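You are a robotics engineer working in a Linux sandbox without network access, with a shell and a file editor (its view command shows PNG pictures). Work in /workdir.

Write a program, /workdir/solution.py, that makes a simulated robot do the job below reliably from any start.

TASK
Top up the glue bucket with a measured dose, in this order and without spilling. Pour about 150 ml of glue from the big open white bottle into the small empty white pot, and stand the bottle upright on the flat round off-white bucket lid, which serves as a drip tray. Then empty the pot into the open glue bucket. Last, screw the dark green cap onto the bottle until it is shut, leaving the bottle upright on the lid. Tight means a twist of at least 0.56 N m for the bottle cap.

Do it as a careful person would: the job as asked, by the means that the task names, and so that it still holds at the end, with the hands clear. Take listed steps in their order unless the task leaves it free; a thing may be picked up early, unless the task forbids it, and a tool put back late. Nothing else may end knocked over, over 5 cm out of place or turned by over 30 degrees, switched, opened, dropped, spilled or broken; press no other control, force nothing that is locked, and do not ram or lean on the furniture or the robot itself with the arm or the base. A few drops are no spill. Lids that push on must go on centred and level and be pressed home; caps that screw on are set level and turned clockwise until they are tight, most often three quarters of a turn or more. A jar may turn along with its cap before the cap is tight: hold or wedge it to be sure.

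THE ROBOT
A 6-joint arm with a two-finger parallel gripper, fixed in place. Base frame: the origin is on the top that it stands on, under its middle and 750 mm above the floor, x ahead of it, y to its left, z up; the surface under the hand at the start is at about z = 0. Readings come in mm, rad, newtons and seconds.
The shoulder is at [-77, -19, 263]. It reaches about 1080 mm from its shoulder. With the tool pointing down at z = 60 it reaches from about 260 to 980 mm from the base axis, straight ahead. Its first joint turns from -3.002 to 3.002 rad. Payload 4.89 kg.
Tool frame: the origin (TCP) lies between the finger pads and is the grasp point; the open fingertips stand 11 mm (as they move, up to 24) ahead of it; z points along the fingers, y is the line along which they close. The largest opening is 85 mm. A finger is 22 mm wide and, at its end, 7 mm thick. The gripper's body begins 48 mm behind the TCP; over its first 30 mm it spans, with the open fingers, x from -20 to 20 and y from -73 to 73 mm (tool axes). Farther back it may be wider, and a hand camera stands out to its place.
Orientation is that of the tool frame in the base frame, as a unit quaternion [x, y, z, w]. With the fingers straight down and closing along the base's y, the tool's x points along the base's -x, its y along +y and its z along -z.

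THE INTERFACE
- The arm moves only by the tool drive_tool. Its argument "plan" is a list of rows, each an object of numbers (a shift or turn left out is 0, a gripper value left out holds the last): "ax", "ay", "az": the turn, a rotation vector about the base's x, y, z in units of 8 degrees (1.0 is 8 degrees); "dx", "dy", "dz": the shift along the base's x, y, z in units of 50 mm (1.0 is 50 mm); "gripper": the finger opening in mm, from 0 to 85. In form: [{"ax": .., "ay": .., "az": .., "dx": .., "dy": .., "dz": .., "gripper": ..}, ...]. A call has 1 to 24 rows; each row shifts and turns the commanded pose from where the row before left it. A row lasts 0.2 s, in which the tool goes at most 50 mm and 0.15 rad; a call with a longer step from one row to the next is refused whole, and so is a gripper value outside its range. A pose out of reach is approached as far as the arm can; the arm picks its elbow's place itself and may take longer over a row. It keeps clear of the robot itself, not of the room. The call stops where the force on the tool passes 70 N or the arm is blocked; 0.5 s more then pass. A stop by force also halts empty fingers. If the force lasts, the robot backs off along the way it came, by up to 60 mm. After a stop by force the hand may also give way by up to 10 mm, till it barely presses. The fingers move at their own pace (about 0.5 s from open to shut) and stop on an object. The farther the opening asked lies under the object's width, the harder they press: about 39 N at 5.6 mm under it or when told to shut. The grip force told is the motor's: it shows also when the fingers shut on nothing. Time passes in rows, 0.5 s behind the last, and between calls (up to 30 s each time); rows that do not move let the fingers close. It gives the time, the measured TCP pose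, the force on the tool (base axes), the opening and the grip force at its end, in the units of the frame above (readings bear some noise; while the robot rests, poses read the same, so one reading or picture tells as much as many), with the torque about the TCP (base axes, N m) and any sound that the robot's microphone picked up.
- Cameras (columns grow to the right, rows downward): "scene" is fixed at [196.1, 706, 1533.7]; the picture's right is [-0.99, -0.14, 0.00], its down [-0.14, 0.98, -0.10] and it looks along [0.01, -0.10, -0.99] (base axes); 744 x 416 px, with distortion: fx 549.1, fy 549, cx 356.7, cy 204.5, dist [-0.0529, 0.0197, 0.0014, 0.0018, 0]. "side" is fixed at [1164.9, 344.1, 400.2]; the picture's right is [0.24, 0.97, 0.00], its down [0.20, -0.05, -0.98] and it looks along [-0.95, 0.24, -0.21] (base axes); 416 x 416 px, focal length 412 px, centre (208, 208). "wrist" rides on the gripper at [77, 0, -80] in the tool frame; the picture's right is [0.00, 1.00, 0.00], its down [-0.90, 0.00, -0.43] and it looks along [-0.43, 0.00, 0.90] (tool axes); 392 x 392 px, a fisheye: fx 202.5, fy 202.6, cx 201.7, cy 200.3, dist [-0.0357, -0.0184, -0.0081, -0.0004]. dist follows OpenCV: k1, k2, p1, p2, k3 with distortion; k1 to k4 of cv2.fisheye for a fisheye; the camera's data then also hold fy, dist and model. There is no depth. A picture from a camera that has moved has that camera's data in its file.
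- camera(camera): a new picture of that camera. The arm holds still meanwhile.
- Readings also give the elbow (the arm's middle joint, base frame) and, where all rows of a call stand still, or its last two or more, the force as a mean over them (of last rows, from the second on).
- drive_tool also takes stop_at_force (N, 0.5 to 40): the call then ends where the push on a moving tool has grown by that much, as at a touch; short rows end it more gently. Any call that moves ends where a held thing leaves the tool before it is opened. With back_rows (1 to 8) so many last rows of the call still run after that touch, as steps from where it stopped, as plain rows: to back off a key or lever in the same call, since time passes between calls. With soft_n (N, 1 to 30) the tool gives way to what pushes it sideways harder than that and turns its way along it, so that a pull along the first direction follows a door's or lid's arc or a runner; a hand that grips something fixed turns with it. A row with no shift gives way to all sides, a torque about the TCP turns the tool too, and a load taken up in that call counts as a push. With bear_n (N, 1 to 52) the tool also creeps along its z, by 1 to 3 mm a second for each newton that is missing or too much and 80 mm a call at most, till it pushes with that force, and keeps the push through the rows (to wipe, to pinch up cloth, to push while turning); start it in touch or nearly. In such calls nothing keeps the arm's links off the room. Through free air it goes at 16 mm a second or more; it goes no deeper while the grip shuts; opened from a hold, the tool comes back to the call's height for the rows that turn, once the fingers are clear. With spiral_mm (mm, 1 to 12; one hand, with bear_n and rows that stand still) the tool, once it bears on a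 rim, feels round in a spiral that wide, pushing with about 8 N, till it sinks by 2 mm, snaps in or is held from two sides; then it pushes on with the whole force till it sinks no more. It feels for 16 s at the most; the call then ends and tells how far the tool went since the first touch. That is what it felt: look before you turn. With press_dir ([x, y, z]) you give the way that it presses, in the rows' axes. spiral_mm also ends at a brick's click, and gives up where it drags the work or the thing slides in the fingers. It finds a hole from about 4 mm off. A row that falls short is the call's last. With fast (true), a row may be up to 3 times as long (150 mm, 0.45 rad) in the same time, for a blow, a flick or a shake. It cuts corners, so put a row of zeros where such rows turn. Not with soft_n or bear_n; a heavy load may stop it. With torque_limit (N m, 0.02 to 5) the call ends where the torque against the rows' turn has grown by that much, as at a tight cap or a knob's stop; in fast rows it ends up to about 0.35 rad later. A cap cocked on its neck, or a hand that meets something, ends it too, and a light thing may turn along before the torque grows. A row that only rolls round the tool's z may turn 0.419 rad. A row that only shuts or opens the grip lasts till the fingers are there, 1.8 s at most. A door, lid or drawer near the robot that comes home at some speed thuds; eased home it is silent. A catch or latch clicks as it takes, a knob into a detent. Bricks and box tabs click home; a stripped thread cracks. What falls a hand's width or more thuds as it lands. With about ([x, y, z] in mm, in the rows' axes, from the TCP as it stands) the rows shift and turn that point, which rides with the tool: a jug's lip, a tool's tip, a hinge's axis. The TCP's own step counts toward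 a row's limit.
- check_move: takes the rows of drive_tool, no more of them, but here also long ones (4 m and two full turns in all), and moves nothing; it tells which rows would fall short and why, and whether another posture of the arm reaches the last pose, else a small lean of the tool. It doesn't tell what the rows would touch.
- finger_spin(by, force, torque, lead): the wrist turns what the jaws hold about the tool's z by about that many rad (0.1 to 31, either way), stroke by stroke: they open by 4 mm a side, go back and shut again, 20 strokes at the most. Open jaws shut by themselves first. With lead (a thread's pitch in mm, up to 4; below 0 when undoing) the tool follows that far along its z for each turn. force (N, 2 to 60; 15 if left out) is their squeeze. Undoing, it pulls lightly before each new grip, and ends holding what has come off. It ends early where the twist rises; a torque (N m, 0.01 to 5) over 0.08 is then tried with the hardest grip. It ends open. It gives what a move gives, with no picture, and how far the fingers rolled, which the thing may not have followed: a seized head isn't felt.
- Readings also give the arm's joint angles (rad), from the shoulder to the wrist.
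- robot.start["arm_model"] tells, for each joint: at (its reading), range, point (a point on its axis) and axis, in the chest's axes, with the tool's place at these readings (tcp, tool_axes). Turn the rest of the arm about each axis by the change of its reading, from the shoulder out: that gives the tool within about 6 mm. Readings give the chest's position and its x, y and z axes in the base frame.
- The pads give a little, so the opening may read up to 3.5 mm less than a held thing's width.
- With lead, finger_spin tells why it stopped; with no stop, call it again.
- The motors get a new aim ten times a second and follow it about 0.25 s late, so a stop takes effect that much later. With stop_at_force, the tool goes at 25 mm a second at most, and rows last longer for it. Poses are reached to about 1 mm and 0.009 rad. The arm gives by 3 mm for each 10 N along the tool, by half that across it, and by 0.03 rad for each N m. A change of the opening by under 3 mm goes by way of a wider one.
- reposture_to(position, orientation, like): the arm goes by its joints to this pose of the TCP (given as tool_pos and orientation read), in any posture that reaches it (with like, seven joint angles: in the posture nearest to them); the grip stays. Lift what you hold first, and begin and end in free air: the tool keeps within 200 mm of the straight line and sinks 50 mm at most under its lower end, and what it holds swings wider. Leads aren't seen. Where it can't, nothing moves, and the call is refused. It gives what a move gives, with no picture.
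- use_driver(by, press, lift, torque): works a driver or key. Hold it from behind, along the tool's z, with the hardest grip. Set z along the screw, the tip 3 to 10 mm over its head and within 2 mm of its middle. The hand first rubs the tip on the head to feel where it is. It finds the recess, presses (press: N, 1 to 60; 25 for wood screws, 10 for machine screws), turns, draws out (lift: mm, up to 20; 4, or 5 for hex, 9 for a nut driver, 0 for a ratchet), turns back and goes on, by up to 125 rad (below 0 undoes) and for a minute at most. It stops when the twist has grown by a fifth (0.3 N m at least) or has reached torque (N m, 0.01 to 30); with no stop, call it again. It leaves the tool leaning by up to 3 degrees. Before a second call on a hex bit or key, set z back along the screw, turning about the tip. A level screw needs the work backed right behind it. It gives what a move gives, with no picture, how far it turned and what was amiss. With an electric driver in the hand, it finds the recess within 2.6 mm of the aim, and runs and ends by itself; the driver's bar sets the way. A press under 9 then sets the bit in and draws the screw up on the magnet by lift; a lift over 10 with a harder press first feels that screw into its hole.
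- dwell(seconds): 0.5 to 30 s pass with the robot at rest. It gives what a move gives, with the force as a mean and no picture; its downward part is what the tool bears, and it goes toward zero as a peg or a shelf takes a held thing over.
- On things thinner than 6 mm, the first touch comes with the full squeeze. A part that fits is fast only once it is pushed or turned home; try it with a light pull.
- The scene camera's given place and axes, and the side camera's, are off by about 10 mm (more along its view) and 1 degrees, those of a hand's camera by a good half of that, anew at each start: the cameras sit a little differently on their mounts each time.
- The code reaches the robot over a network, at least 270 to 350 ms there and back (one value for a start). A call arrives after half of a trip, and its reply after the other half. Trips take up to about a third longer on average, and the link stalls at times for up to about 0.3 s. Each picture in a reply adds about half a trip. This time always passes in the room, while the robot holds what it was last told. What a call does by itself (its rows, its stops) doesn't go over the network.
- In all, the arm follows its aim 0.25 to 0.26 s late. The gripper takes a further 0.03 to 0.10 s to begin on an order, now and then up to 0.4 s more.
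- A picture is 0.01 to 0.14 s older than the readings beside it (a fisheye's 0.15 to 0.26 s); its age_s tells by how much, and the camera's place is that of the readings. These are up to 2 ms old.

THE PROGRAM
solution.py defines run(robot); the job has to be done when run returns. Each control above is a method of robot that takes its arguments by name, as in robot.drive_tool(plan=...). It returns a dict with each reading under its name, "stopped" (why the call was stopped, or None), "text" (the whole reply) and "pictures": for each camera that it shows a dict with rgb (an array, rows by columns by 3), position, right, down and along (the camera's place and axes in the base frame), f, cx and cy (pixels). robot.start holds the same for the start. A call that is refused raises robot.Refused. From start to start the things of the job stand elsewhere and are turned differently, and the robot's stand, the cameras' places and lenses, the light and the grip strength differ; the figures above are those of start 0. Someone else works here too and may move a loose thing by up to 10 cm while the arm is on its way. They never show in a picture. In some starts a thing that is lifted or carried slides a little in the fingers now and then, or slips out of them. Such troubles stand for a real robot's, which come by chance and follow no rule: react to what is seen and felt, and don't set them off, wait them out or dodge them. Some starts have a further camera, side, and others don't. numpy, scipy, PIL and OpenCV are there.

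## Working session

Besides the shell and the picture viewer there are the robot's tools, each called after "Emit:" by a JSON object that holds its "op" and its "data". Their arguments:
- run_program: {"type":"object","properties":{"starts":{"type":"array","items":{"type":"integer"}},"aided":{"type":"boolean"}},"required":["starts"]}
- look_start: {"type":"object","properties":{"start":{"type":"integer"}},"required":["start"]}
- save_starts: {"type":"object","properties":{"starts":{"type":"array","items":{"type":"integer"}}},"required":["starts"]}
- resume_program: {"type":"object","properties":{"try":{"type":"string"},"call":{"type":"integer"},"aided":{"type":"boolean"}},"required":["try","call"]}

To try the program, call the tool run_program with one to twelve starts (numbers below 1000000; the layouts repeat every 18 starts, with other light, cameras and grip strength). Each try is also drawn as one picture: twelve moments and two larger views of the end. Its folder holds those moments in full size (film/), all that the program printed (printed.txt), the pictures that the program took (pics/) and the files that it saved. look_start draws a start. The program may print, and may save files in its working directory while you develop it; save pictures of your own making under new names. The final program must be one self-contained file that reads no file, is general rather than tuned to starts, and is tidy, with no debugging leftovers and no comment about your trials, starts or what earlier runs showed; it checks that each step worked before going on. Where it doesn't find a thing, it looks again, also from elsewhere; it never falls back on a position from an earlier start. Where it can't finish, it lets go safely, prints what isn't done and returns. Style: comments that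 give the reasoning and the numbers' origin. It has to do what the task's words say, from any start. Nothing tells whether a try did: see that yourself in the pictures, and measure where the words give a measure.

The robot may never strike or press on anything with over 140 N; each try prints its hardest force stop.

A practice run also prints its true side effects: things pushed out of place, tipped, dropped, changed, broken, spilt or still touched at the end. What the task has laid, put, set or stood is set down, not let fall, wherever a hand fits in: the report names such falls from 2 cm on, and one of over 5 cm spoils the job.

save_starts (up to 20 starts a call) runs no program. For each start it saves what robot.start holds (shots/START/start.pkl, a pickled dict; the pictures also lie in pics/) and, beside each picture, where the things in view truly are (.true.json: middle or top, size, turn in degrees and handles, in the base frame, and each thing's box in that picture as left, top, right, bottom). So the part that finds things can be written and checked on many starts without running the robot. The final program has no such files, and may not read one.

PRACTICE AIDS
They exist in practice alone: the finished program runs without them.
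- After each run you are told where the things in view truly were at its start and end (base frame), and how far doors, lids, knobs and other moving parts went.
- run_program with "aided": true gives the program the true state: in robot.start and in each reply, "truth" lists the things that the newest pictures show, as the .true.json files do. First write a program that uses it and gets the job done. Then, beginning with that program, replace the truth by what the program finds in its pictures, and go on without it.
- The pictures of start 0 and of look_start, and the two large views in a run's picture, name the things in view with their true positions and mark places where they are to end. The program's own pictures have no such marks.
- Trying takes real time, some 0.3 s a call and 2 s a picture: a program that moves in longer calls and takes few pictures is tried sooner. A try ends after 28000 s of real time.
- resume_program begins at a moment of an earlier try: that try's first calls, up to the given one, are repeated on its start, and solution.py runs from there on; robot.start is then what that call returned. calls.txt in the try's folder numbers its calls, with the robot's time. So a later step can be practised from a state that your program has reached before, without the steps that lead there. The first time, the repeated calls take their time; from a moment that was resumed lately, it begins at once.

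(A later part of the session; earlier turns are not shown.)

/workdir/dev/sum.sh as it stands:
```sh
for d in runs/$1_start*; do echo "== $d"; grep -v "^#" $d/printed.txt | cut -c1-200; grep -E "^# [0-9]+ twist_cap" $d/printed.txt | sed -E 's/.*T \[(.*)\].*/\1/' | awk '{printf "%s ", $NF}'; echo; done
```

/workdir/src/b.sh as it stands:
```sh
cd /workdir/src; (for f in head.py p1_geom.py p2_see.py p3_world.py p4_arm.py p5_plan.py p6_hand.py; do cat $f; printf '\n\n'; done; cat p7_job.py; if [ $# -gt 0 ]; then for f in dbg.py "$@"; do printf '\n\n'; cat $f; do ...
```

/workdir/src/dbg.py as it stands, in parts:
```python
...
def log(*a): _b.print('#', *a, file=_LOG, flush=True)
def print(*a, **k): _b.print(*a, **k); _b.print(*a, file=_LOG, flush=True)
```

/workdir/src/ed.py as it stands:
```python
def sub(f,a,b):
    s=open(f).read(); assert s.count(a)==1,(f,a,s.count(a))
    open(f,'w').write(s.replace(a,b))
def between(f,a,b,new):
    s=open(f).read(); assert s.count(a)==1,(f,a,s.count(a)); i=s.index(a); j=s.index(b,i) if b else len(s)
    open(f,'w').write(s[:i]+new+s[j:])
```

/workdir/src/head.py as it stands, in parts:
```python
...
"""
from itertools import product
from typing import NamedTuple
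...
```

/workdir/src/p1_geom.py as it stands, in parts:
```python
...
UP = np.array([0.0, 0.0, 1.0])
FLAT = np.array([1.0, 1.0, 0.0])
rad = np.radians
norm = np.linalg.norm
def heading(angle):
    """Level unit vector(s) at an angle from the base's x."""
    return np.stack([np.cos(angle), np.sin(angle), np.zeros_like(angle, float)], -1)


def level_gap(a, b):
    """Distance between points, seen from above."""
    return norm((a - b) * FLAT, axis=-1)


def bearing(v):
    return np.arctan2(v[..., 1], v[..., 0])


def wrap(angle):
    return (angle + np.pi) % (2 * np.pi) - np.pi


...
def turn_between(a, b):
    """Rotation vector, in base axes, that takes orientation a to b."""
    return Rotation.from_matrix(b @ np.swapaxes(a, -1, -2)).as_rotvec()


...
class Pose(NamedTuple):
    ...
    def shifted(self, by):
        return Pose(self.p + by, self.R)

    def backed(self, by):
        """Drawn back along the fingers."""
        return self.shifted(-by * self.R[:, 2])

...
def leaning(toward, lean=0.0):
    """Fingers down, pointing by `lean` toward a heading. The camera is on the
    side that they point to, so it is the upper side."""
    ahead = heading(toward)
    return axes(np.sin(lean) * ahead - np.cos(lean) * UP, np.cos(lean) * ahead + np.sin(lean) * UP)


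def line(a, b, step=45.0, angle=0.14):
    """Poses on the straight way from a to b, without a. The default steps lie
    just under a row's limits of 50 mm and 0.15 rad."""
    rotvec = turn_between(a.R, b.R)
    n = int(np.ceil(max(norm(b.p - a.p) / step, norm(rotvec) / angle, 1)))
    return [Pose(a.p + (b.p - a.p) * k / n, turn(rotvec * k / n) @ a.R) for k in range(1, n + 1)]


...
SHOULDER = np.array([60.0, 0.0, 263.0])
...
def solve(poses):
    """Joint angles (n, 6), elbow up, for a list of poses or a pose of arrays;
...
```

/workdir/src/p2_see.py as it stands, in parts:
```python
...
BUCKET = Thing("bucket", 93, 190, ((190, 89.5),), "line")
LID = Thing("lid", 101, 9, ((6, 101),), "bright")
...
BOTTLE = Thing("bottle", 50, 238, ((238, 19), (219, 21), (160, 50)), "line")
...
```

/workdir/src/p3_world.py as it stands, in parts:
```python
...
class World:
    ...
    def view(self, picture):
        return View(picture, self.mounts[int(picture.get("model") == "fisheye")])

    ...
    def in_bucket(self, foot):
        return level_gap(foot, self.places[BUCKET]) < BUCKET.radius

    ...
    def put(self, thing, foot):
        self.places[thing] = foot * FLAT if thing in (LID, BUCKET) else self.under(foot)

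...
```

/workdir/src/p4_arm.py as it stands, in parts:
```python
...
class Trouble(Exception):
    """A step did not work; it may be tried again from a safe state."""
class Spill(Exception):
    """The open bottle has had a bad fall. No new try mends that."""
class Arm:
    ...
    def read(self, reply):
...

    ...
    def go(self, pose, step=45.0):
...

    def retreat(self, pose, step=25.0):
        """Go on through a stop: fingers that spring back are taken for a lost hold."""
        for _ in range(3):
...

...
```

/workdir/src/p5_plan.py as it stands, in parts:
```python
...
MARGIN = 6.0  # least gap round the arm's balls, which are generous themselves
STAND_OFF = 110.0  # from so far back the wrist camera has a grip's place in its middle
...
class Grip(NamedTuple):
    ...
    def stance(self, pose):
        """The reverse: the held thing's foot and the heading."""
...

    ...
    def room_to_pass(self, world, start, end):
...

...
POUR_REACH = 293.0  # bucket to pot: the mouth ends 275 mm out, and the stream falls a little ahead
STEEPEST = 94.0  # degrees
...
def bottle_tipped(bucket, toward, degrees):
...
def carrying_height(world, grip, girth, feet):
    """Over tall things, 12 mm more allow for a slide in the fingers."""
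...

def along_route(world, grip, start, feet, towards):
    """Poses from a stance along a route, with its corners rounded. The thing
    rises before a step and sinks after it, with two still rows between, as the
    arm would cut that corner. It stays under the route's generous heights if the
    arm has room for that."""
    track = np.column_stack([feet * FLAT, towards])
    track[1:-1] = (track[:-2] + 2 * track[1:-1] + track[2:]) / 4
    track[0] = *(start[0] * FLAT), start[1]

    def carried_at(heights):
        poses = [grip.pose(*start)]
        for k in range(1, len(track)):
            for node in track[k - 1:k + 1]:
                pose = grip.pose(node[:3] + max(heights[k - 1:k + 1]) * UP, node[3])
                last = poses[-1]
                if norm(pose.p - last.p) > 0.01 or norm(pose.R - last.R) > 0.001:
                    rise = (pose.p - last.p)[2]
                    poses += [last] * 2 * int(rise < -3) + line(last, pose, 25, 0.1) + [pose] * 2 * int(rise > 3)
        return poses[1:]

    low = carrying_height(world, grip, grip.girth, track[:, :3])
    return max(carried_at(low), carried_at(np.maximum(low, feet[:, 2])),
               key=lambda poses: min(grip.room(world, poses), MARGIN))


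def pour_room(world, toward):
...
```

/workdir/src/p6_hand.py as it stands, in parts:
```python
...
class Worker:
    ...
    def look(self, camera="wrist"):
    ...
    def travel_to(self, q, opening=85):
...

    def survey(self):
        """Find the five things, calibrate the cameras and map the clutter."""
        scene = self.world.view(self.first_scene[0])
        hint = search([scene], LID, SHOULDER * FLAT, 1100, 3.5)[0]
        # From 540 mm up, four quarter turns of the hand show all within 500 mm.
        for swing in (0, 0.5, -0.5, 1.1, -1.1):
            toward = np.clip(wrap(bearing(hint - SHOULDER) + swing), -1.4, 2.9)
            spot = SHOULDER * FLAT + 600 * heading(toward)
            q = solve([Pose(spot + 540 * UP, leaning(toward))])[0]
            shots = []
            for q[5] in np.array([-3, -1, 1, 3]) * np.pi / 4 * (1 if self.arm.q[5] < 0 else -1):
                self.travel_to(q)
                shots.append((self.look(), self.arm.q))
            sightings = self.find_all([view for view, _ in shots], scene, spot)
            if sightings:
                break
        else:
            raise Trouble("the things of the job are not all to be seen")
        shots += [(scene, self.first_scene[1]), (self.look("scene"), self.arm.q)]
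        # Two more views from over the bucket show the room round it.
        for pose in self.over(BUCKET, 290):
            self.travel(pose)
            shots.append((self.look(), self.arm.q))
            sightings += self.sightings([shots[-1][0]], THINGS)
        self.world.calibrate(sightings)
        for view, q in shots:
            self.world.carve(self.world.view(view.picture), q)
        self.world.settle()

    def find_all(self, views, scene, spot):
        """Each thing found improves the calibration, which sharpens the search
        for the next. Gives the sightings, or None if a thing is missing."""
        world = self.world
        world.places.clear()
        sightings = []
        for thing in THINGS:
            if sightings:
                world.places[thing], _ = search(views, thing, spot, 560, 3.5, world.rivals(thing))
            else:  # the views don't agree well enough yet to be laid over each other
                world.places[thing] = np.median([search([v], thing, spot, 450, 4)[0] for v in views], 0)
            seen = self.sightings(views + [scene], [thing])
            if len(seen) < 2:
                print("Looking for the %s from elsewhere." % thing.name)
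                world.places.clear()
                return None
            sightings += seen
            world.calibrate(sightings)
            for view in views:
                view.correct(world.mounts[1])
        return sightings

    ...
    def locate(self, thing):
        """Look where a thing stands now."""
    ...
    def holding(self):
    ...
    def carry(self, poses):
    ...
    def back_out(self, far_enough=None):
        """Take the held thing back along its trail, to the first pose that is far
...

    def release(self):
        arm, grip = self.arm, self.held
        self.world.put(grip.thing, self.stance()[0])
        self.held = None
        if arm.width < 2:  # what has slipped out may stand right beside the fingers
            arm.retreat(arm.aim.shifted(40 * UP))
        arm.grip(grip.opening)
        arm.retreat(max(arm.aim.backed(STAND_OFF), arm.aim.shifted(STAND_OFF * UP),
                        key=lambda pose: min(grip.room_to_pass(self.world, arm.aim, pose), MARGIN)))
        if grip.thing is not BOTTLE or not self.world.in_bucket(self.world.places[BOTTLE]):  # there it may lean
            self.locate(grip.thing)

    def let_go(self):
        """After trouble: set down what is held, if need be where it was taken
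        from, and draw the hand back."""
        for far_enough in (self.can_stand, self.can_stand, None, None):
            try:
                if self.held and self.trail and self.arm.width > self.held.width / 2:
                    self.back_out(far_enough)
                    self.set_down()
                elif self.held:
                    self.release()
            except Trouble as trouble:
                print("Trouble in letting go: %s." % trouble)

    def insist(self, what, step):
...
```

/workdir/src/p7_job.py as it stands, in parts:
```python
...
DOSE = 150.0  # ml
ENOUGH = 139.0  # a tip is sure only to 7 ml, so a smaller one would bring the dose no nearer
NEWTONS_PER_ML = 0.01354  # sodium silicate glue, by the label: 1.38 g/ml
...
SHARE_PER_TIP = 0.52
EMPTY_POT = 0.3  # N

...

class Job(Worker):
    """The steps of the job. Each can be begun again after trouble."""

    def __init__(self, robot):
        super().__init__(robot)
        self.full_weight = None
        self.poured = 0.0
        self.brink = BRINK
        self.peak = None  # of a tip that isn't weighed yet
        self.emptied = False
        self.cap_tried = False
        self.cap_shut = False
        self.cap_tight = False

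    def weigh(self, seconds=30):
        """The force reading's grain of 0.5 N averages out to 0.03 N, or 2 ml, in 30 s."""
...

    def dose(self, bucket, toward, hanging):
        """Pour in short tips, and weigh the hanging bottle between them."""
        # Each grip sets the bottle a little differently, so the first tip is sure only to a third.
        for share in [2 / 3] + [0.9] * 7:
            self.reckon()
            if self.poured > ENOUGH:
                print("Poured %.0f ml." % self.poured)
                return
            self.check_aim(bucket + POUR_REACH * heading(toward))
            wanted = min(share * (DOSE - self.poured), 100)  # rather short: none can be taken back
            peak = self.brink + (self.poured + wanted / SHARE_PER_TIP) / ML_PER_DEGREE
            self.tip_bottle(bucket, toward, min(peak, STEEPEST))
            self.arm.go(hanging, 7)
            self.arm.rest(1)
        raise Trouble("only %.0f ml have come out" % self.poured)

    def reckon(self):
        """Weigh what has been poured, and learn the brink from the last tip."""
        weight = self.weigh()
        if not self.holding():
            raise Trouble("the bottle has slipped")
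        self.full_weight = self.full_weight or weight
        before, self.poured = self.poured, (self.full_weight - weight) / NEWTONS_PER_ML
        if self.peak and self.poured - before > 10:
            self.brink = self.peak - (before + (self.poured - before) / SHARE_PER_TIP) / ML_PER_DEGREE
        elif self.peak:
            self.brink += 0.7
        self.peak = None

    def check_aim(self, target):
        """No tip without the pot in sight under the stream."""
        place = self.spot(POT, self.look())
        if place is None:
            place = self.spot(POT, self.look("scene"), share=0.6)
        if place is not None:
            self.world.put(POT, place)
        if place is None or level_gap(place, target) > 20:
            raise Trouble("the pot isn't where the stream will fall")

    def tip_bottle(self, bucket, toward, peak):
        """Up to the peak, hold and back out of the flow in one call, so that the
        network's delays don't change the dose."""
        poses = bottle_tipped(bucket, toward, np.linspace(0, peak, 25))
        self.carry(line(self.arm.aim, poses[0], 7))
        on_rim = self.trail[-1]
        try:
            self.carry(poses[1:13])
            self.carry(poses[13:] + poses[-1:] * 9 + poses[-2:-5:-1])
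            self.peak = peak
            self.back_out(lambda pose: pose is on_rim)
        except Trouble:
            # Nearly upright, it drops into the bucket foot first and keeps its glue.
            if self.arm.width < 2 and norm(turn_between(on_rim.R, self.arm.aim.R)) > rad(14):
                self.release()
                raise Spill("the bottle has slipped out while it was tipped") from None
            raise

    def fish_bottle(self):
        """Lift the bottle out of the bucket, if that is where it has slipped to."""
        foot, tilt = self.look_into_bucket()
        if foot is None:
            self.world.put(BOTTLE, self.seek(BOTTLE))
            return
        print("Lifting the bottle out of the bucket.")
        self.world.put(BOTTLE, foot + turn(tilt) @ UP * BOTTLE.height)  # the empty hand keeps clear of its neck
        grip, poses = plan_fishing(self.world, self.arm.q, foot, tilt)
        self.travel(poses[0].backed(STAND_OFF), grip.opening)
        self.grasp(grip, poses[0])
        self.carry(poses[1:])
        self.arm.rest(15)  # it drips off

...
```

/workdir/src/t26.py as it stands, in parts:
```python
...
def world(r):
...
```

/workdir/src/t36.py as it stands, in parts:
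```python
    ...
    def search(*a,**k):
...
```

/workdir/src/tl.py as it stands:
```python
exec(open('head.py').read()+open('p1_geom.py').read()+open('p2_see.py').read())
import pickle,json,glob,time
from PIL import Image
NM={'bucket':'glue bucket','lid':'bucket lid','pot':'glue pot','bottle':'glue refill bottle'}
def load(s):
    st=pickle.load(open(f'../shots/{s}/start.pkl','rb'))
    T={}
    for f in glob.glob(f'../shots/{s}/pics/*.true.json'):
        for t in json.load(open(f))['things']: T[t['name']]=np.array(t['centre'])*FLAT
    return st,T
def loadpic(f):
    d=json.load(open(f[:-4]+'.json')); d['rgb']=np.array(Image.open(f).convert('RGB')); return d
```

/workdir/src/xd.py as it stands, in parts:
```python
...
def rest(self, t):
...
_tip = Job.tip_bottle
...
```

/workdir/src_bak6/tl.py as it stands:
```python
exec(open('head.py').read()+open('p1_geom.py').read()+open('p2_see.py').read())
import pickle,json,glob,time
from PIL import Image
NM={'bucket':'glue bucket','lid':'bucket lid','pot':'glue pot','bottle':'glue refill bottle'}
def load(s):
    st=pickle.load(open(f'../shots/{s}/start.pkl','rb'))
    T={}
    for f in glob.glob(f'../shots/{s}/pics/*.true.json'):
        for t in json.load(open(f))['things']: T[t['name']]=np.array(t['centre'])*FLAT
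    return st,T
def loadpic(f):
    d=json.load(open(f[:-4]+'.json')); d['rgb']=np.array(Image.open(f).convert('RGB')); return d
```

```bash
cd /workdir/src; cat > t41.py <<'E'
exec(open('tl.py').read()+open('p3_world.py').read()+open('p4_arm.py').read()+open('p5_plan.py').read())
import re,os
np.set_printoptions(linewidth=220,suppress=True,precision=2)
rows=[]
for d in sorted(glob.glob('../runs/04[4-9]_*')+glob.glob('../runs/05*_*')):
    f=d+'/log.txt' if os.path.exists(d+'/log.txt') else d+'/printed.txt'
    if not os.path.exists(f): continue
    L=[l for l in open(f) if 'spot' not in l]
    for i,l in enumerate(L):
        m=re.search(r'TIP peak ([\d.]+) brink ([\d.]+) poured ([-\d.]+)',l)
        if not m: continue
        peak,brink,before=map(float,m.groups())
        seg=L[i+1:i+12]
        def get(n):
            for s in seg:
                mm=re.search(r'tip_bottle\S* %d  p \[([^\]]+)\] F \[([^\]]+)\]'%n,s)
                if mm and 'STOP' not in s: return np.array(mm.group(1).split(),float),np.array(mm.group(2).split(),float)
        a,b=get(12),get(24)
        after=None
        for s in seg:
            mm=re.search(r'poured ([-\d.]+)|Poured (\d+)',s)
            if mm: after=float(mm.group(1) or mm.group(2)); break
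            if 'Trouble' in s: break
        if a is None or b is None or after is None: continue
        P=bottle_tipped(np.zeros(3),0.0,[peak/2,peak*21/24])
        eff=peak-(before+(after-before)/0.52)/43
        print(d[8:].ljust(14),'peak %.2f  %5.1f -> %5.1f  brink_eff %.2f  dz45 %.1f dz78 %.1f  F45 %s F78 %s'%(peak,before,after,eff,a[0][2]-P[0].p[2],b[0][2]-P[1].p[2],a[1],b[1]))
        rows.append((d,peak,before,after,eff,a[0][2]-P[0].p[2],b[0][2]-P[1].p[2]))
R=np.array([r[1:] for r in rows]); 
print(np.corrcoef(R[:,3:].T))
# within a try
D=np.array([np.subtract(b[1:],a[1:]) for a,b in zip(rows,rows[1:]) if a[0]==b[0]])
print(np.corrcoef(D[:,3:].T), D[:,3:].std(0), D[:,3:].mean(0), np.polyfit(D[:,5],D[:,3],1),np.polyfit(D[:,4],D[:,3],1))
pickle.dump(rows,open('/tmp/tips.pkl','wb'))
E
python t41.py
```

```text
044_start11    peak 89.37    0.0 ->  97.5  brink_eff 85.01  dz45 1.7 dz78 3.7  F45 [ 4.  -4.4 -7.5] F78 [ 1.4 -0.1 -1. ]
044_start11    peak 89.63   97.5 -> 157.0  brink_eff 84.70  dz45 2.3 dz78 1.3  F45 [ 3.8 -5.2 -5.8] F78 [ 0.8 -0.7 -1.1]
044_start8     peak 89.37    0.0 ->  96.0  brink_eff 85.08  dz45 1.0 dz78 2.1  F45 [ 2.7 -3.1 -4.9] F78 [ 2.6 -2.4 -3.6]
044_start8     peak 89.73   96.0 -> 148.0  brink_eff 85.17  dz45 2.8 dz78 2.2  F45 [ 5.3 -5.1 -6.3] F78 [ 1.9 -0.4 -1.8]
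046_start14    peak 89.37    0.0 ->  89.4  brink_eff 85.37  dz45 3.7 dz78 2.3  F45 [ 0.2 -5.2 -8. ] F78 [ 0.2 -0.1 -2. ]
046_start14    peak 90.17   89.4 -> 160.0  brink_eff 84.93  dz45 3.0 dz78 3.6  F45 [ 2.1 -5.1 -5.9] F78 [ 1.4 -2.6 -3.4]
046_start15    peak 89.37    0.0 -> 105.6  brink_eff 84.65  dz45 1.9 dz78 2.9  F45 [ 3.6 -4.2 -6.1] F78 [ 2.9 -0.8 -3.7]
046_start15    peak 89.09  105.6 -> 165.0  brink_eff 83.98  dz45 2.2 dz78 2.3  F45 [ 4.4 -5.1 -5.5] F78 [ 0.  -0.9 -2. ]
046_start17    peak 89.37    0.0 -> 101.9  brink_eff 84.81  dz45 1.4 dz78 2.9  F45 [ 5.5 -5.2 -7.5] F78 [ 0.6  0.  -2.4]
046_start17    peak 89.33  101.9 -> 148.0  brink_eff 84.90  dz45 1.9 dz78 2.3  F45 [ 3.8 -3.2 -3.8] F78 [ 1.2 -0.5 -1.1]
046_start2     peak 89.37    0.0 ->  99.7  brink_eff 84.91  dz45 0.6 dz78 2.0  F45 [ 4.4 -4.4 -6.3] F78 [ 1.8 -1.6 -4. ]
046_start2     peak 89.48   99.7 -> 145.0  brink_eff 85.14  dz45 1.2 dz78 -0.5  F45 [ 3.8 -4.9 -7.3] F78 [ 2.6 -1.6 -3.6]
047_start108   peak 89.37    0.0 -> 110.0  brink_eff 84.45  dz45 2.5 dz78 2.9  F45 [ 3.2 -3.7 -5.2] F78 [ 0.8  0.6 -1.5]
047_start108   peak 88.62  110.0 -> 147.0  brink_eff 84.41  dz45 2.2 dz78 3.5  F45 [ 4.9 -4.1 -6.3] F78 [ 0.7 -1.2 -0.5]
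047_start109   peak 89.37    0.0 ->  90.1  brink_eff 85.34  dz45 4.1 dz78 3.6  F45 [-1.3  6.8 -7.6] F78 [ 0.   0.7 -3. ]
047_start109   peak 89.85   90.1 -> 155.0  brink_eff 84.85  dz45 4.3 dz78 3.7  F45 [-0.8  6.5 -6.1] F78 [ 0.3  0.5 -0.9]
047_start110   peak 89.37    0.0 -> 108.6  brink_eff 84.51  dz45 0.5 dz78 1.5  F45 [ 3.8 -5.4 -5.8] F78 [ 0.9  0.4 -3.3]
047_start110   peak 88.71  108.6 -> 148.0  brink_eff 84.42  dz45 -0.3 dz78 2.7  F45 [ 4.4 -4.  -7.4] F78 [ 0.1 -1.1 -2.9]
047_start112   peak 89.37    0.0 ->  98.2  brink_eff 84.98  dz45 0.5 dz78 1.5  F45 [ 4.  -3.4 -5.6] F78 [ 2.1 -2.3 -3.1]
047_start112   peak 89.35   98.2 -> 148.0  brink_eff 84.84  dz45 1.5 dz78 2.1  F45 [ 4.  -4.5 -4.9] F78 [-0.8 -1.3 -1.6]
047_start113   peak 89.37    0.0 ->  96.0  brink_eff 85.08  dz45 3.2 dz78 4.7  F45 [ 4.  -4.3 -9.3] F78 [ 0.8 -1.1 -2.7]
047_start113   peak 89.48   96.0 -> 140.0  brink_eff 85.28  dz45 3.4 dz78 3.9  F45 [ 4.8 -5.2 -6.5] F78 [ 0.8 -1.2 -3.2]
047_start114   peak 89.37    0.0 ->  91.6  brink_eff 85.27  dz45 1.5 dz78 3.1  F45 [ 3.8 -5.  -4.9] F78 [ 2.5 -1.6 -2. ]
047_start114   peak 89.76   91.6 -> 148.0  brink_eff 85.11  dz45 1.6 dz78 2.9  F45 [ 3.7 -4.6 -4.5] F78 [ 1.1 -1.7 -1.8]
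047_start116   peak 89.37    0.0 ->  84.9  brink_eff 85.57  dz45 3.0 dz78 4.7  F45 [ 4.4 -4.6 -6.6] F78 [ 1.4 -2.5 -2.8]
047_start116   peak 90.17   84.9 -> 154.0  brink_eff 85.11  dz45 3.7 dz78 3.8  F45 [ 3.2 -5.5 -5.8] F78 [ 1.5 -1.8 -2.5]
047_start117   peak 89.37    0.0 -> 116.7  brink_eff 84.15  dz45 2.3 dz78 0.5  F45 [ 4.3 -4.  -7.3] F78 [ 0.8  0.2 -0.9]
047_start117   peak 88.21  116.7 -> 146.0  brink_eff 84.19  dz45 0.2 dz78 4.4  F45 [ 2.2 -3.6 -3.7] F78 [ 1.3 -2.2 -1.9]
047_start118   peak 89.37    0.0 -> 104.1  brink_eff 84.71  dz45 1.2 dz78 3.6  F45 [ 4.2 -5.  -5.9] F78 [ 1.7 -1.5 -3.7]
047_start118   peak 88.98  104.1 -> 149.0  brink_eff 84.55  dz45 1.1 dz78 1.5  F45 [ 4.4 -4.8 -3.7] F78 [ 1.5 -1.1 -2.2]
047_start119   peak 89.37    0.0 ->  93.8  brink_eff 85.18  dz45 1.3 dz78 3.5  F45 [ 4.5 -5.1 -7.3] F78 [ 0.5  0.3 -1.9]
047_start119   peak 89.62   93.8 -> 145.0  brink_eff 85.15  dz45 2.0 dz78 1.3  F45 [ 4.3 -3.9 -4.7] F78 [ 0.8 -1.5 -0.6]
050_start108   peak 89.37    0.0 -> 138.1  brink_eff 83.19  dz45 -0.1 dz78 1.4  F45 [ 5.1 -3.4 -8. ] F78 [ 2.4 -1.3 -2.1]
050_start108   peak 86.89  138.1 -> 159.0  brink_eff 82.74  dz45 1.2 dz78 1.2  F45 [ 4.  -3.8 -4.4] F78 [ 1.3 -2.1 -2.3]
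050_start111   peak 89.37    0.0 -> 115.2  brink_eff 84.22  dz45 1.2 dz78 1.0  F45 [ 2.9 -5.6 -6.9] F78 [ 0.4 -1.8 -2.1]
050_start111   peak 88.30  115.2 -> 150.0  brink_eff 84.06  dz45 1.2 dz78 3.4  F45 [ 3.6 -3.7 -5.3] F78 [ 0.1 -0.9 -1.4]
050_start112   peak 89.37    0.0 ->  90.8  brink_eff 85.31  dz45 1.9 dz78 3.1  F45 [ 5.1 -5.8 -6.5] F78 [ 1.5 -1.2 -2. ]
050_start115   peak 89.37    0.0 -> 113.7  brink_eff 84.29  dz45 2.3 dz78 4.0  F45 [-4.2 -4.5 -6.8] F78 [-0.8 -0.5 -1.5]
050_start115   peak 88.39  113.7 -> 146.0  brink_eff 84.30  dz45 2.2 dz78 0.6  F45 [-3.3 -3.8 -5.1] F78 [-0.6  0.1 -0.5]
051_start112   peak 89.37    0.0 ->  96.0  brink_eff 85.08  dz45 3.4 dz78 0.0  F45 [ 2.8 -3.5 -4.4] F78 [ 1.7 -0.6 -2.8]
051_start112   peak 89.48   96.0 -> 132.2  brink_eff 85.63  dz45 1.9 dz78 0.1  F45 [ 3.6 -5.8 -6.9] F78 [ 0.9 -1.4 -2.5]
052_start12    peak 89.53   95.3 -> 150.0  brink_eff 84.87  dz45 2.3 dz78 1.0  F45 [ 3.  -4.2 -7. ] F78 [-0.5 -2.  -1.4]
052_start14    peak 89.71   92.3 -> 174.0  brink_eff 83.91  dz45 1.9 dz78 0.0  F45 [ 0.1 -5.9 -6.3] F78 [-0.8 -1.6 -0.9]
052_start2     peak 89.26   99.7 -> 151.0  brink_eff 84.65  dz45 2.3 dz78 2.0  F45 [ 3.3 -5.1 -5.1] F78 [ 1.2 -1.3 -3.5]
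053_start121   peak 89.37    0.0 -> 117.4  brink_eff 84.12  dz45 1.9 dz78 2.1  F45 [ 3.9 -5.7 -7.5] F78 [ 0.4 -0.5 -1.9]
053_start121   peak 88.16  117.4 -> 151.0  brink_eff 83.93  dz45 0.8 dz78 3.1  F45 [ 2.1 -5.5 -5.6] F78 [ 1.9 -1.9 -1.6]
053_start122   peak 89.37    0.0 -> 115.2  brink_eff 84.22  dz45 0.9 dz78 2.2  F45 [-3.5 -6.  -7. ] F78 [-0.7  0.  -3.1]
053_start122   peak 88.30  115.2 -> 155.0  brink_eff 83.84  dz45 1.0 dz78 -0.2  F45 [-1.6 -5.1 -7.6] F78 [-1.5 -1.5 -1.9]
053_start123   peak 89.37    0.0 ->  95.3  brink_eff 85.11  dz45 1.0 dz78 1.1  F45 [ 4.7 -2.6 -4.3] F78 [-0.2 -0.4 -1.6]
053_start123   peak 89.53   95.3 -> 148.0  brink_eff 84.96  dz45 1.9 dz78 1.0  F45 [ 5.4 -3.9 -6.4] F78 [ 1.8 -1.4 -2.8]
053_start124   peak 89.37    0.0 ->  94.5  brink_eff 85.14  dz45 4.1 dz78 2.9  F45 [-4.3  1.2 -8.4] F78 [-0.4 -0.7 -0.9]
053_start124   peak 89.58   94.5 -> 154.0  brink_eff 84.72  dz45 3.1 dz78 4.4  F45 [-5.5  2.1 -6.5] F78 [-0.6  1.1 -2. ]
053_start125   peak 89.37    0.0 ->  95.3  brink_eff 85.11  dz45 3.9 dz78 2.3  F45 [ 4.5 -4.3 -6.6] F78 [ 0.9 -1.4 -1.1]
053_start125   peak 89.53   95.3 -> 168.0  brink_eff 84.06  dz45 3.2 dz78 0.4  F45 [ 3.9 -5.3 -4.8] F78 [ 1.9 -1.7 -1.8]
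053_start126   peak 89.37    0.0 -> 115.2  brink_eff 84.22  dz45 1.7 dz78 0.5  F45 [ 3. -5. -8.] F78 [ 0.5 -2.4 -2.2]
053_start126   peak 88.30  115.2 -> 135.2  brink_eff 84.73  dz45 1.4 dz78 2.6  F45 [ 1.9 -5.2 -6.3] F78 [ 1.7 -2.9 -3.5]
053_start126   peak 88.47  135.2 -> 165.0  brink_eff 83.99  dz45 1.7 dz78 2.1  F45 [ 3.9 -3.8 -5.6] F78 [-0.5 -0.8 -2.7]
053_start127   peak 89.37    0.0 -> 125.6  brink_eff 83.75  dz45 2.5 dz78 -0.7  F45 [-1.1  6.4 -8.2] F78 [-0.3  1.5 -2.8]
053_start127   peak 87.66  125.6 -> 138.8  brink_eff 84.15  dz45 3.0 dz78 2.1  F45 [-2.2  6.1 -5.5] F78 [-0.9  1.7 -2.1]
053_start127   peak 87.82  138.8 -> 159.0  brink_eff 83.69  dz45 2.3 dz78 3.8  F45 [-1.3  6.1 -4.8] F78 [-0.3  2.5 -1.5]
053_start128   peak 89.37    0.0 -> 116.7  brink_eff 84.15  dz45 1.7 dz78 2.4  F45 [ 4.6 -5.4 -6.1] F78 [ 2.1 -2.5 -2.6]
053_start128   peak 88.21  116.7 -> 171.0  brink_eff 83.07  dz45 1.7 dz78 -0.8  F45 [ 3.4 -3.6 -5.6] F78 [ 1.3 -0.9 -2.3]
053_start129   peak 89.37    0.0 ->  94.5  brink_eff 85.14  dz45 2.2 dz78 3.5  F45 [ 3.7 -4.9 -6.5] F78 [-0.6 -2.2 -2.7]
053_start129   peak 89.58   94.5 -> 152.0  brink_eff 84.81  dz45 1.6 dz78 2.7  F45 [ 2.9 -5.  -6.1] F78 [ 1.  -4.2 -3.5]
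053_start130   peak 89.36    1.5 ->  98.2  brink_eff 85.00  dz45 2.7 dz78 2.1  F45 [ 3.7 -4.  -6.4] F78 [ 0.4 -1.2 -2.6]
053_start130   peak 89.37   98.2 -> 151.0  brink_eff 84.72  dz45 2.6 dz78 3.2  F45 [ 4.7 -4.9 -6.9] F78 [ 0.4 -2.4 -2. ]
053_start133   peak 89.37    0.0 ->  81.2  brink_eff 85.74  dz45 1.9 dz78 2.5  F45 [-4.1 -6.2 -7.7] F78 [-1.9 -1.2 -2.5]
053_start133   peak 90.40   81.2 -> 148.0  brink_eff 85.52  dz45 2.1 dz78 3.3  F45 [-3.3 -4.8 -6.1] F78 [-0.7 -1.2 -1.7]
[[1.   0.33 0.34]
 [0.33 1.   0.21]
 [0.34 0.21 1.  ]]
[[ 1.   -0.01  0.31]
 [-0.01  1.   -0.36]
 [ 0.31 -0.36  1.  ]] [0.37 0.8  1.74] [-0.21  0.   -0.13] [ 0.07 -0.2 ] [-0.01 -0.21]
```

```bash
cd /workdir; cp -r src src_bak7; cd src; cat ed.py; cat > /tmp/x.py <<'E'
from ed import *
# survey
between('p6_hand.py','    def survey(self):','        shots += [(scene, self.first_scene[1])','''    def survey(self):
        """Find the five things, calibrate the cameras and map the clutter."""
        scene = self.world.view(self.first_scene[0])
        # The arm's round covers can pass for one of these three, so the middle bearing counts.
        hint = np.median([bearing(search([scene], thing, SHOULDER * FLAT, 1100, 3.5)[0] - SHOULDER)
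                          for thing in (LID, BUCKET, BOTTLE)])
        towards = hint + 0.5 * np.array(sorted(range(-12, 13), key=abs))
        for toward in towards[(towards > -1.4) & (towards < 2.9)]:  # beyond these is the post
            spot = SHOULDER * FLAT + 600 * heading(toward)
            shots = self.look_round(spot)
            sightings = shots and self.find_all([view for view, _ in shots], scene, spot)
            if sightings:
                break
        else:
            raise Trouble("the things of the job are not all to be seen")
''')
sub('p6_hand.py','    def find_all(self','''    def look_round(self, spot):
        """From 540 mm up, four quarter turns of the hand show all within 500 mm.
        Gives the views with their postures, or none if there is no way there."""
        q = solve([Pose(spot + 540 * UP, leaning(bearing(spot - SHOULDER)))])[0]
        shots = []
        for q[5] in np.array([-3, -1, 1, 3]) * np.pi / 4 * (1 if self.arm.q[5] < 0 else -1):
            try:
                self.travel_to(q)
            except Trouble:
                return []
            shots.append((self.look(), self.arm.q))
        return shots

    def find_all(self''')
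# bad falls
between('p6_hand.py','    def release(self):','    def let_go(self):','''    def release(self):
        arm, grip = self.arm, self.held
        slipped = arm.width < 2
        spilt = slipped and grip.thing is BOTTLE and self.falls_badly()
        self.world.put(grip.thing, self.stance()[0])
        self.held = None
        if slipped:  # it may stand right beside the fingers
            arm.retreat(arm.aim.shifted(40 * UP))
        arm.grip(grip.opening)
        arm.retreat(max(arm.aim.backed(STAND_OFF), arm.aim.shifted(STAND_OFF * UP),
                        key=lambda pose: min(grip.room_to_pass(self.world, arm.aim, pose), MARGIN)))
        if spilt:
            raise Spill("the open bottle has slipped out while it was high up")
        if grip.thing is not BOTTLE or not self.world.in_bucket(self.world.places[BOTTLE]):  # there it may lean
            self.locate(grip.thing)

    def falls_badly(self):
        """From high up, the bottle keeps its glue only if it drops into the bucket
        foot first, clear of the rim."""
        foot, toward = self.stance()
        tilt = norm(turn_between(self.held.pose(foot, toward).R, self.arm.aim.R))
        clear = level_gap(foot, self.world.places[BUCKET]) < BUCKET.radius - BOTTLE.radius
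        return foot[2] > 100 and (tilt > rad(14) or not clear)

''')
# route pace
between('p5_plan.py','def along_route(','    low = carrying_height(world, grip, grip.girth, track','''def along_route(world, grip, start, feet, towards):
    """Poses from a stance along a route, with its corners rounded, at 30 mm or
    0.13 rad a row. The thing rises before a step and sinks after it, with a still
    row between, as the arm would cut that corner. It stays under the route's
    generous heights if the arm has room for that."""
    track = np.column_stack([feet * FLAT, towards])
    track[1:-1] = (track[:-2] + 2 * track[1:-1] + track[2:]) / 4
    track[0] = *(start[0] * FLAT), towards[0] + wrap(start[1] - towards[0])
    legs = np.diff(track, axis=0)
    rows = np.append(0, np.cumsum(np.maximum(norm(legs[:, :2], axis=1) / 30, abs(legs[:, 3]) / 0.13)))

    def carried_at(heights):
        poses = [grip.pose(*start)]
        for z, level_legs in groupby(range(len(legs)), lambda k: max(heights[k:k + 2])):
            level_legs = list(level_legs)
            begin, end = rows[level_legs[0]], rows[level_legs[-1] + 1]
            for row in np.linspace(begin, end, int(np.ceil(end - begin - 0.1)) + 1):
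                x, y, _, toward = (np.interp(row, rows, column) for column in track.T)
                last, pose = poses[-1], grip.pose(np.array([x, y, z]), toward)
                if norm(pose.p - last.p) > 0.01 or norm(pose.R - last.R) > 0.001:
                    rise = (pose.p - last.p)[2]
                    poses += [last] * int(rise < -3) + line(last, pose, 40) + [pose] * int(rise > 3)
        return poses[1:]

''')
sub('p5_plan.py','int(np.ceil(end - begin - 0.1)) + 1','int(np.ceil(end - begin)) + 1')
sub('p5_plan.py','norm(legs[:, :2], axis=1) / 30, abs','norm(legs[:, :2], axis=1) / 32, abs')
sub('p5_plan.py','at 30 mm or\n    0.13 rad a row','at 32 mm or\n    0.13 rad a row')
sub('head.py','from itertools import product','from itertools import groupby, product')
# dose
between('p7_job.py','ENOUGH = ','EMPTY_POT = ','''ENOUGH = 141.0  # a tip is sure only to 5 ml, so a smaller one would bring the dose no nearer
NEWTONS_PER_ML = 0.01354  # sodium silicate glue, by the label: 1.38 g/ml
# For each degree beyond the brink, 43 ml stand over the mouth's lower edge.
# They drain with a time constant of 2.7 s.
BRINK = 84.9  # degrees, for the bottle as it is filled
ML_PER_DEGREE = 43.0
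DRAIN_ROWS = 13.6
HEAD = 195.0  # ml over the edge; the pot's place is reckoned for such a stream
''')
sub('p7_job.py','''

class Job(Worker):''','''

def drained(rows):
    """The share of the glue over the mouth's edge that a tip lets out if it is held
    for so many rows. The ways in and out count for one more."""
    return 1 - np.exp(-(rows + 1) / DRAIN_ROWS)


class Job(Worker):''')
sub('p7_job.py','self.peak = None  # of a tip that isn\'t weighed yet','self.tip = None  # (peak, rows) of a tip that isn\'t weighed yet')
between('p7_job.py','    def dose(self','    def check_aim(','''    def dose(self, bucket, toward, hanging):
        """Pour in tips, and weigh the hanging bottle between them. A tip is as steep
        and short as may be, for then the arm's error of half a degree matters least."""
        for _ in range(8):
            self.reckon()
            if self.poured > ENOUGH:
                print("Poured %.0f ml." % self.poured)
                return
            self.check_aim(bucket + POUR_REACH * heading(toward))
            wanted = min(DOSE - self.poured, 100)  # the first tip is sure only to a third
            rows = next((rows for rows in range(2, 9) if wanted < drained(rows) * HEAD), 9)
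            peak = self.brink + (self.poured + wanted / drained(rows)) / ML_PER_DEGREE
            self.tip_bottle(bucket, toward, min(peak, STEEPEST), rows)
            self.arm.go(hanging, 7)
            self.arm.rest(1)
        raise Trouble("only %.0f ml have come out" % self.poured)

    def reckon(self):
        """Weigh what has been poured, and learn the brink from the last tip."""
        weight = self.weigh()
        if not self.holding():
            raise Trouble("the bottle has slipped")
        self.full_weight = self.full_weight or weight
        before, self.poured = self.poured, (self.full_weight - weight) / NEWTONS_PER_ML
        if self.tip:
            (peak, rows), self.tip = self.tip, None
            self.brink = peak - (before + (self.poured - before) / drained(rows)) / ML_PER_DEGREE

''')
between('p7_job.py','    def tip_bottle(self','    def fish_bottle(','''    def tip_bottle(self, bucket, toward, peak, rows):
        """Up to the peak, hold and back out of the flow in one call, so that the
        network's delays don't change the dose."""
        poses = bottle_tipped(bucket, toward, np.linspace(0, peak, 25))
        self.carry(line(self.arm.aim, poses[0], 7))
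        on_rim = self.trail[-1]
        self.carry(poses[1:13])
        self.carry(poses[13:] + poses[-1:] * rows + poses[-2:-5:-1])
        self.tip = peak, rows
        self.back_out(lambda pose: pose is on_rim)

''')
sub('xd.py','''def tip_bottle(self, bucket, toward, peak):
    log('TIP peak %.2f brink %.2f poured %.1f' % (peak, self.brink, self.poured)); _tip(self, bucket, toward, peak)''','''def tip_bottle(self, bucket, toward, peak, rows):
    log('TIP peak %.2f brink %.2f poured %.1f rows %d' % (peak, self.brink, self.poured, rows)); _tip(self, bucket, toward, peak, rows)''')
E
PYTHONPATH=. python /tmp/x.py
cat > xh.py <<'E'
# calibration: one more small tip after the dose, stand the bottle, stop
_dose = Job.dose
def dose(self, bucket, toward, hanging):
    global DOSE, ENOUGH
    _dose(self, bucket, toward, hanging)
    if DOSE == 150:
        DOSE = self.poured + 16; ENOUGH = self.poured + 4
        _dose(self, bucket, toward, hanging)
Job.dose = dose
def empty_pot(self): raise SystemExit
Job.empty_pot = empty_pot
E
bash b.sh xd.py xh.py; cat t25.py t26.py
```

```text
def sub(f,a,b):
    s=open(f).read(); assert s.count(a)==1,(f,a,s.count(a))
    open(f,'w').write(s.replace(a,b))
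def between(f,a,b,new):
    s=open(f).read(); assert s.count(a)==1,(f,a,s.count(a)); i=s.index(a); j=s.index(b,i) if b else len(s)
    open(f,'w').write(s[:i]+new+s[j:])
exec(open('tr.py').read())
import sys,pickle,os
os.makedirs('../worlds',exist_ok=True)
for r in sys.argv[1:]:
    try:
        w=replay(r).world
        pickle.dump(({t.name:p for t,p in w.places.items()},w.heights,w.bench),open(f'../worlds/{r}.pkl','wb')); print(r,{t.name:p[:2].round() for t,p in w.places.items()})
    except Exception as e: print(r,'ERR',repr(e))
exec(open('tr.py').read())
import sys,pickle,os,time
def world(r):
    pl,h,bench=pickle.load(open(f'../worlds/{r}.pkl','rb')); w=World(); w.set_heights(h); w.bench=bench
    for t in THINGS: w.places[t]=pl[t.name]
    return w
def show(w,g,start,goal):
    c,f,t=plan_route(w,g,start,goal)
    if f is None: return 'NONE %s'%g.thing.name
    P=along_route(w,g,(start[0],t[0]),f,t); z=[g.stance(p)[0][2] for p in P]
    return '%s c%d take %d(%d) goal %d rows %d zmax %d high %d room %d'%(g.thing.name,c,np.degrees(t[0]),g.room_to_take(w,start[0],t[0]),np.degrees(t[-1]),len(P),max(z),sum(np.array(z)>40),g.room(w,P))
if __name__=='__main__':
  for r in sys.argv[1:] or sorted(f[:-4] for f in os.listdir('../worlds') if f.endswith('.pkl')):
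    t0=time.time(); w=world(r); b=w.places[BUCKET]
    try: S=plan_pour(w)
    except Trouble as e: print(r,e); continue
    u=bearing(S-b); print(r,'u %.0f room'%np.degrees(u),[round(pour_room(w,u+rad(d))) for d in (-3,-1.5,0,1.5,3)],'lidgap %.0f'%(level_gap(S,w.places[LID])-156))
    print('   ',[show(w,g,(w.places[POT],None),(S,None)) for g in WALL_GRIPS]); w.places[POT]=S
    print('   ',show(w,NECK_GRIP,(w.places[BOTTLE],None),(bottle_over(b,u),u)),'|',show(w,NECK_GRIP,(bottle_over(b,u),u),(w.places[LID]+9*UP,None)))
    w.put(BOTTLE,w.places[LID]); E=plan_emptying(w); g,goal=E[0]
    print('   ',show(w,g,(S,None),goal),round(g.room(w,pot_tipped(g,b,goal[1],np.linspace(0,110,20)))),'|',show(w,CAP_GRIP,(w.places[CAP],None),(w.places[BOTTLE]+238*UP,None)),'%.1fs'%(time.time()-t0))
```

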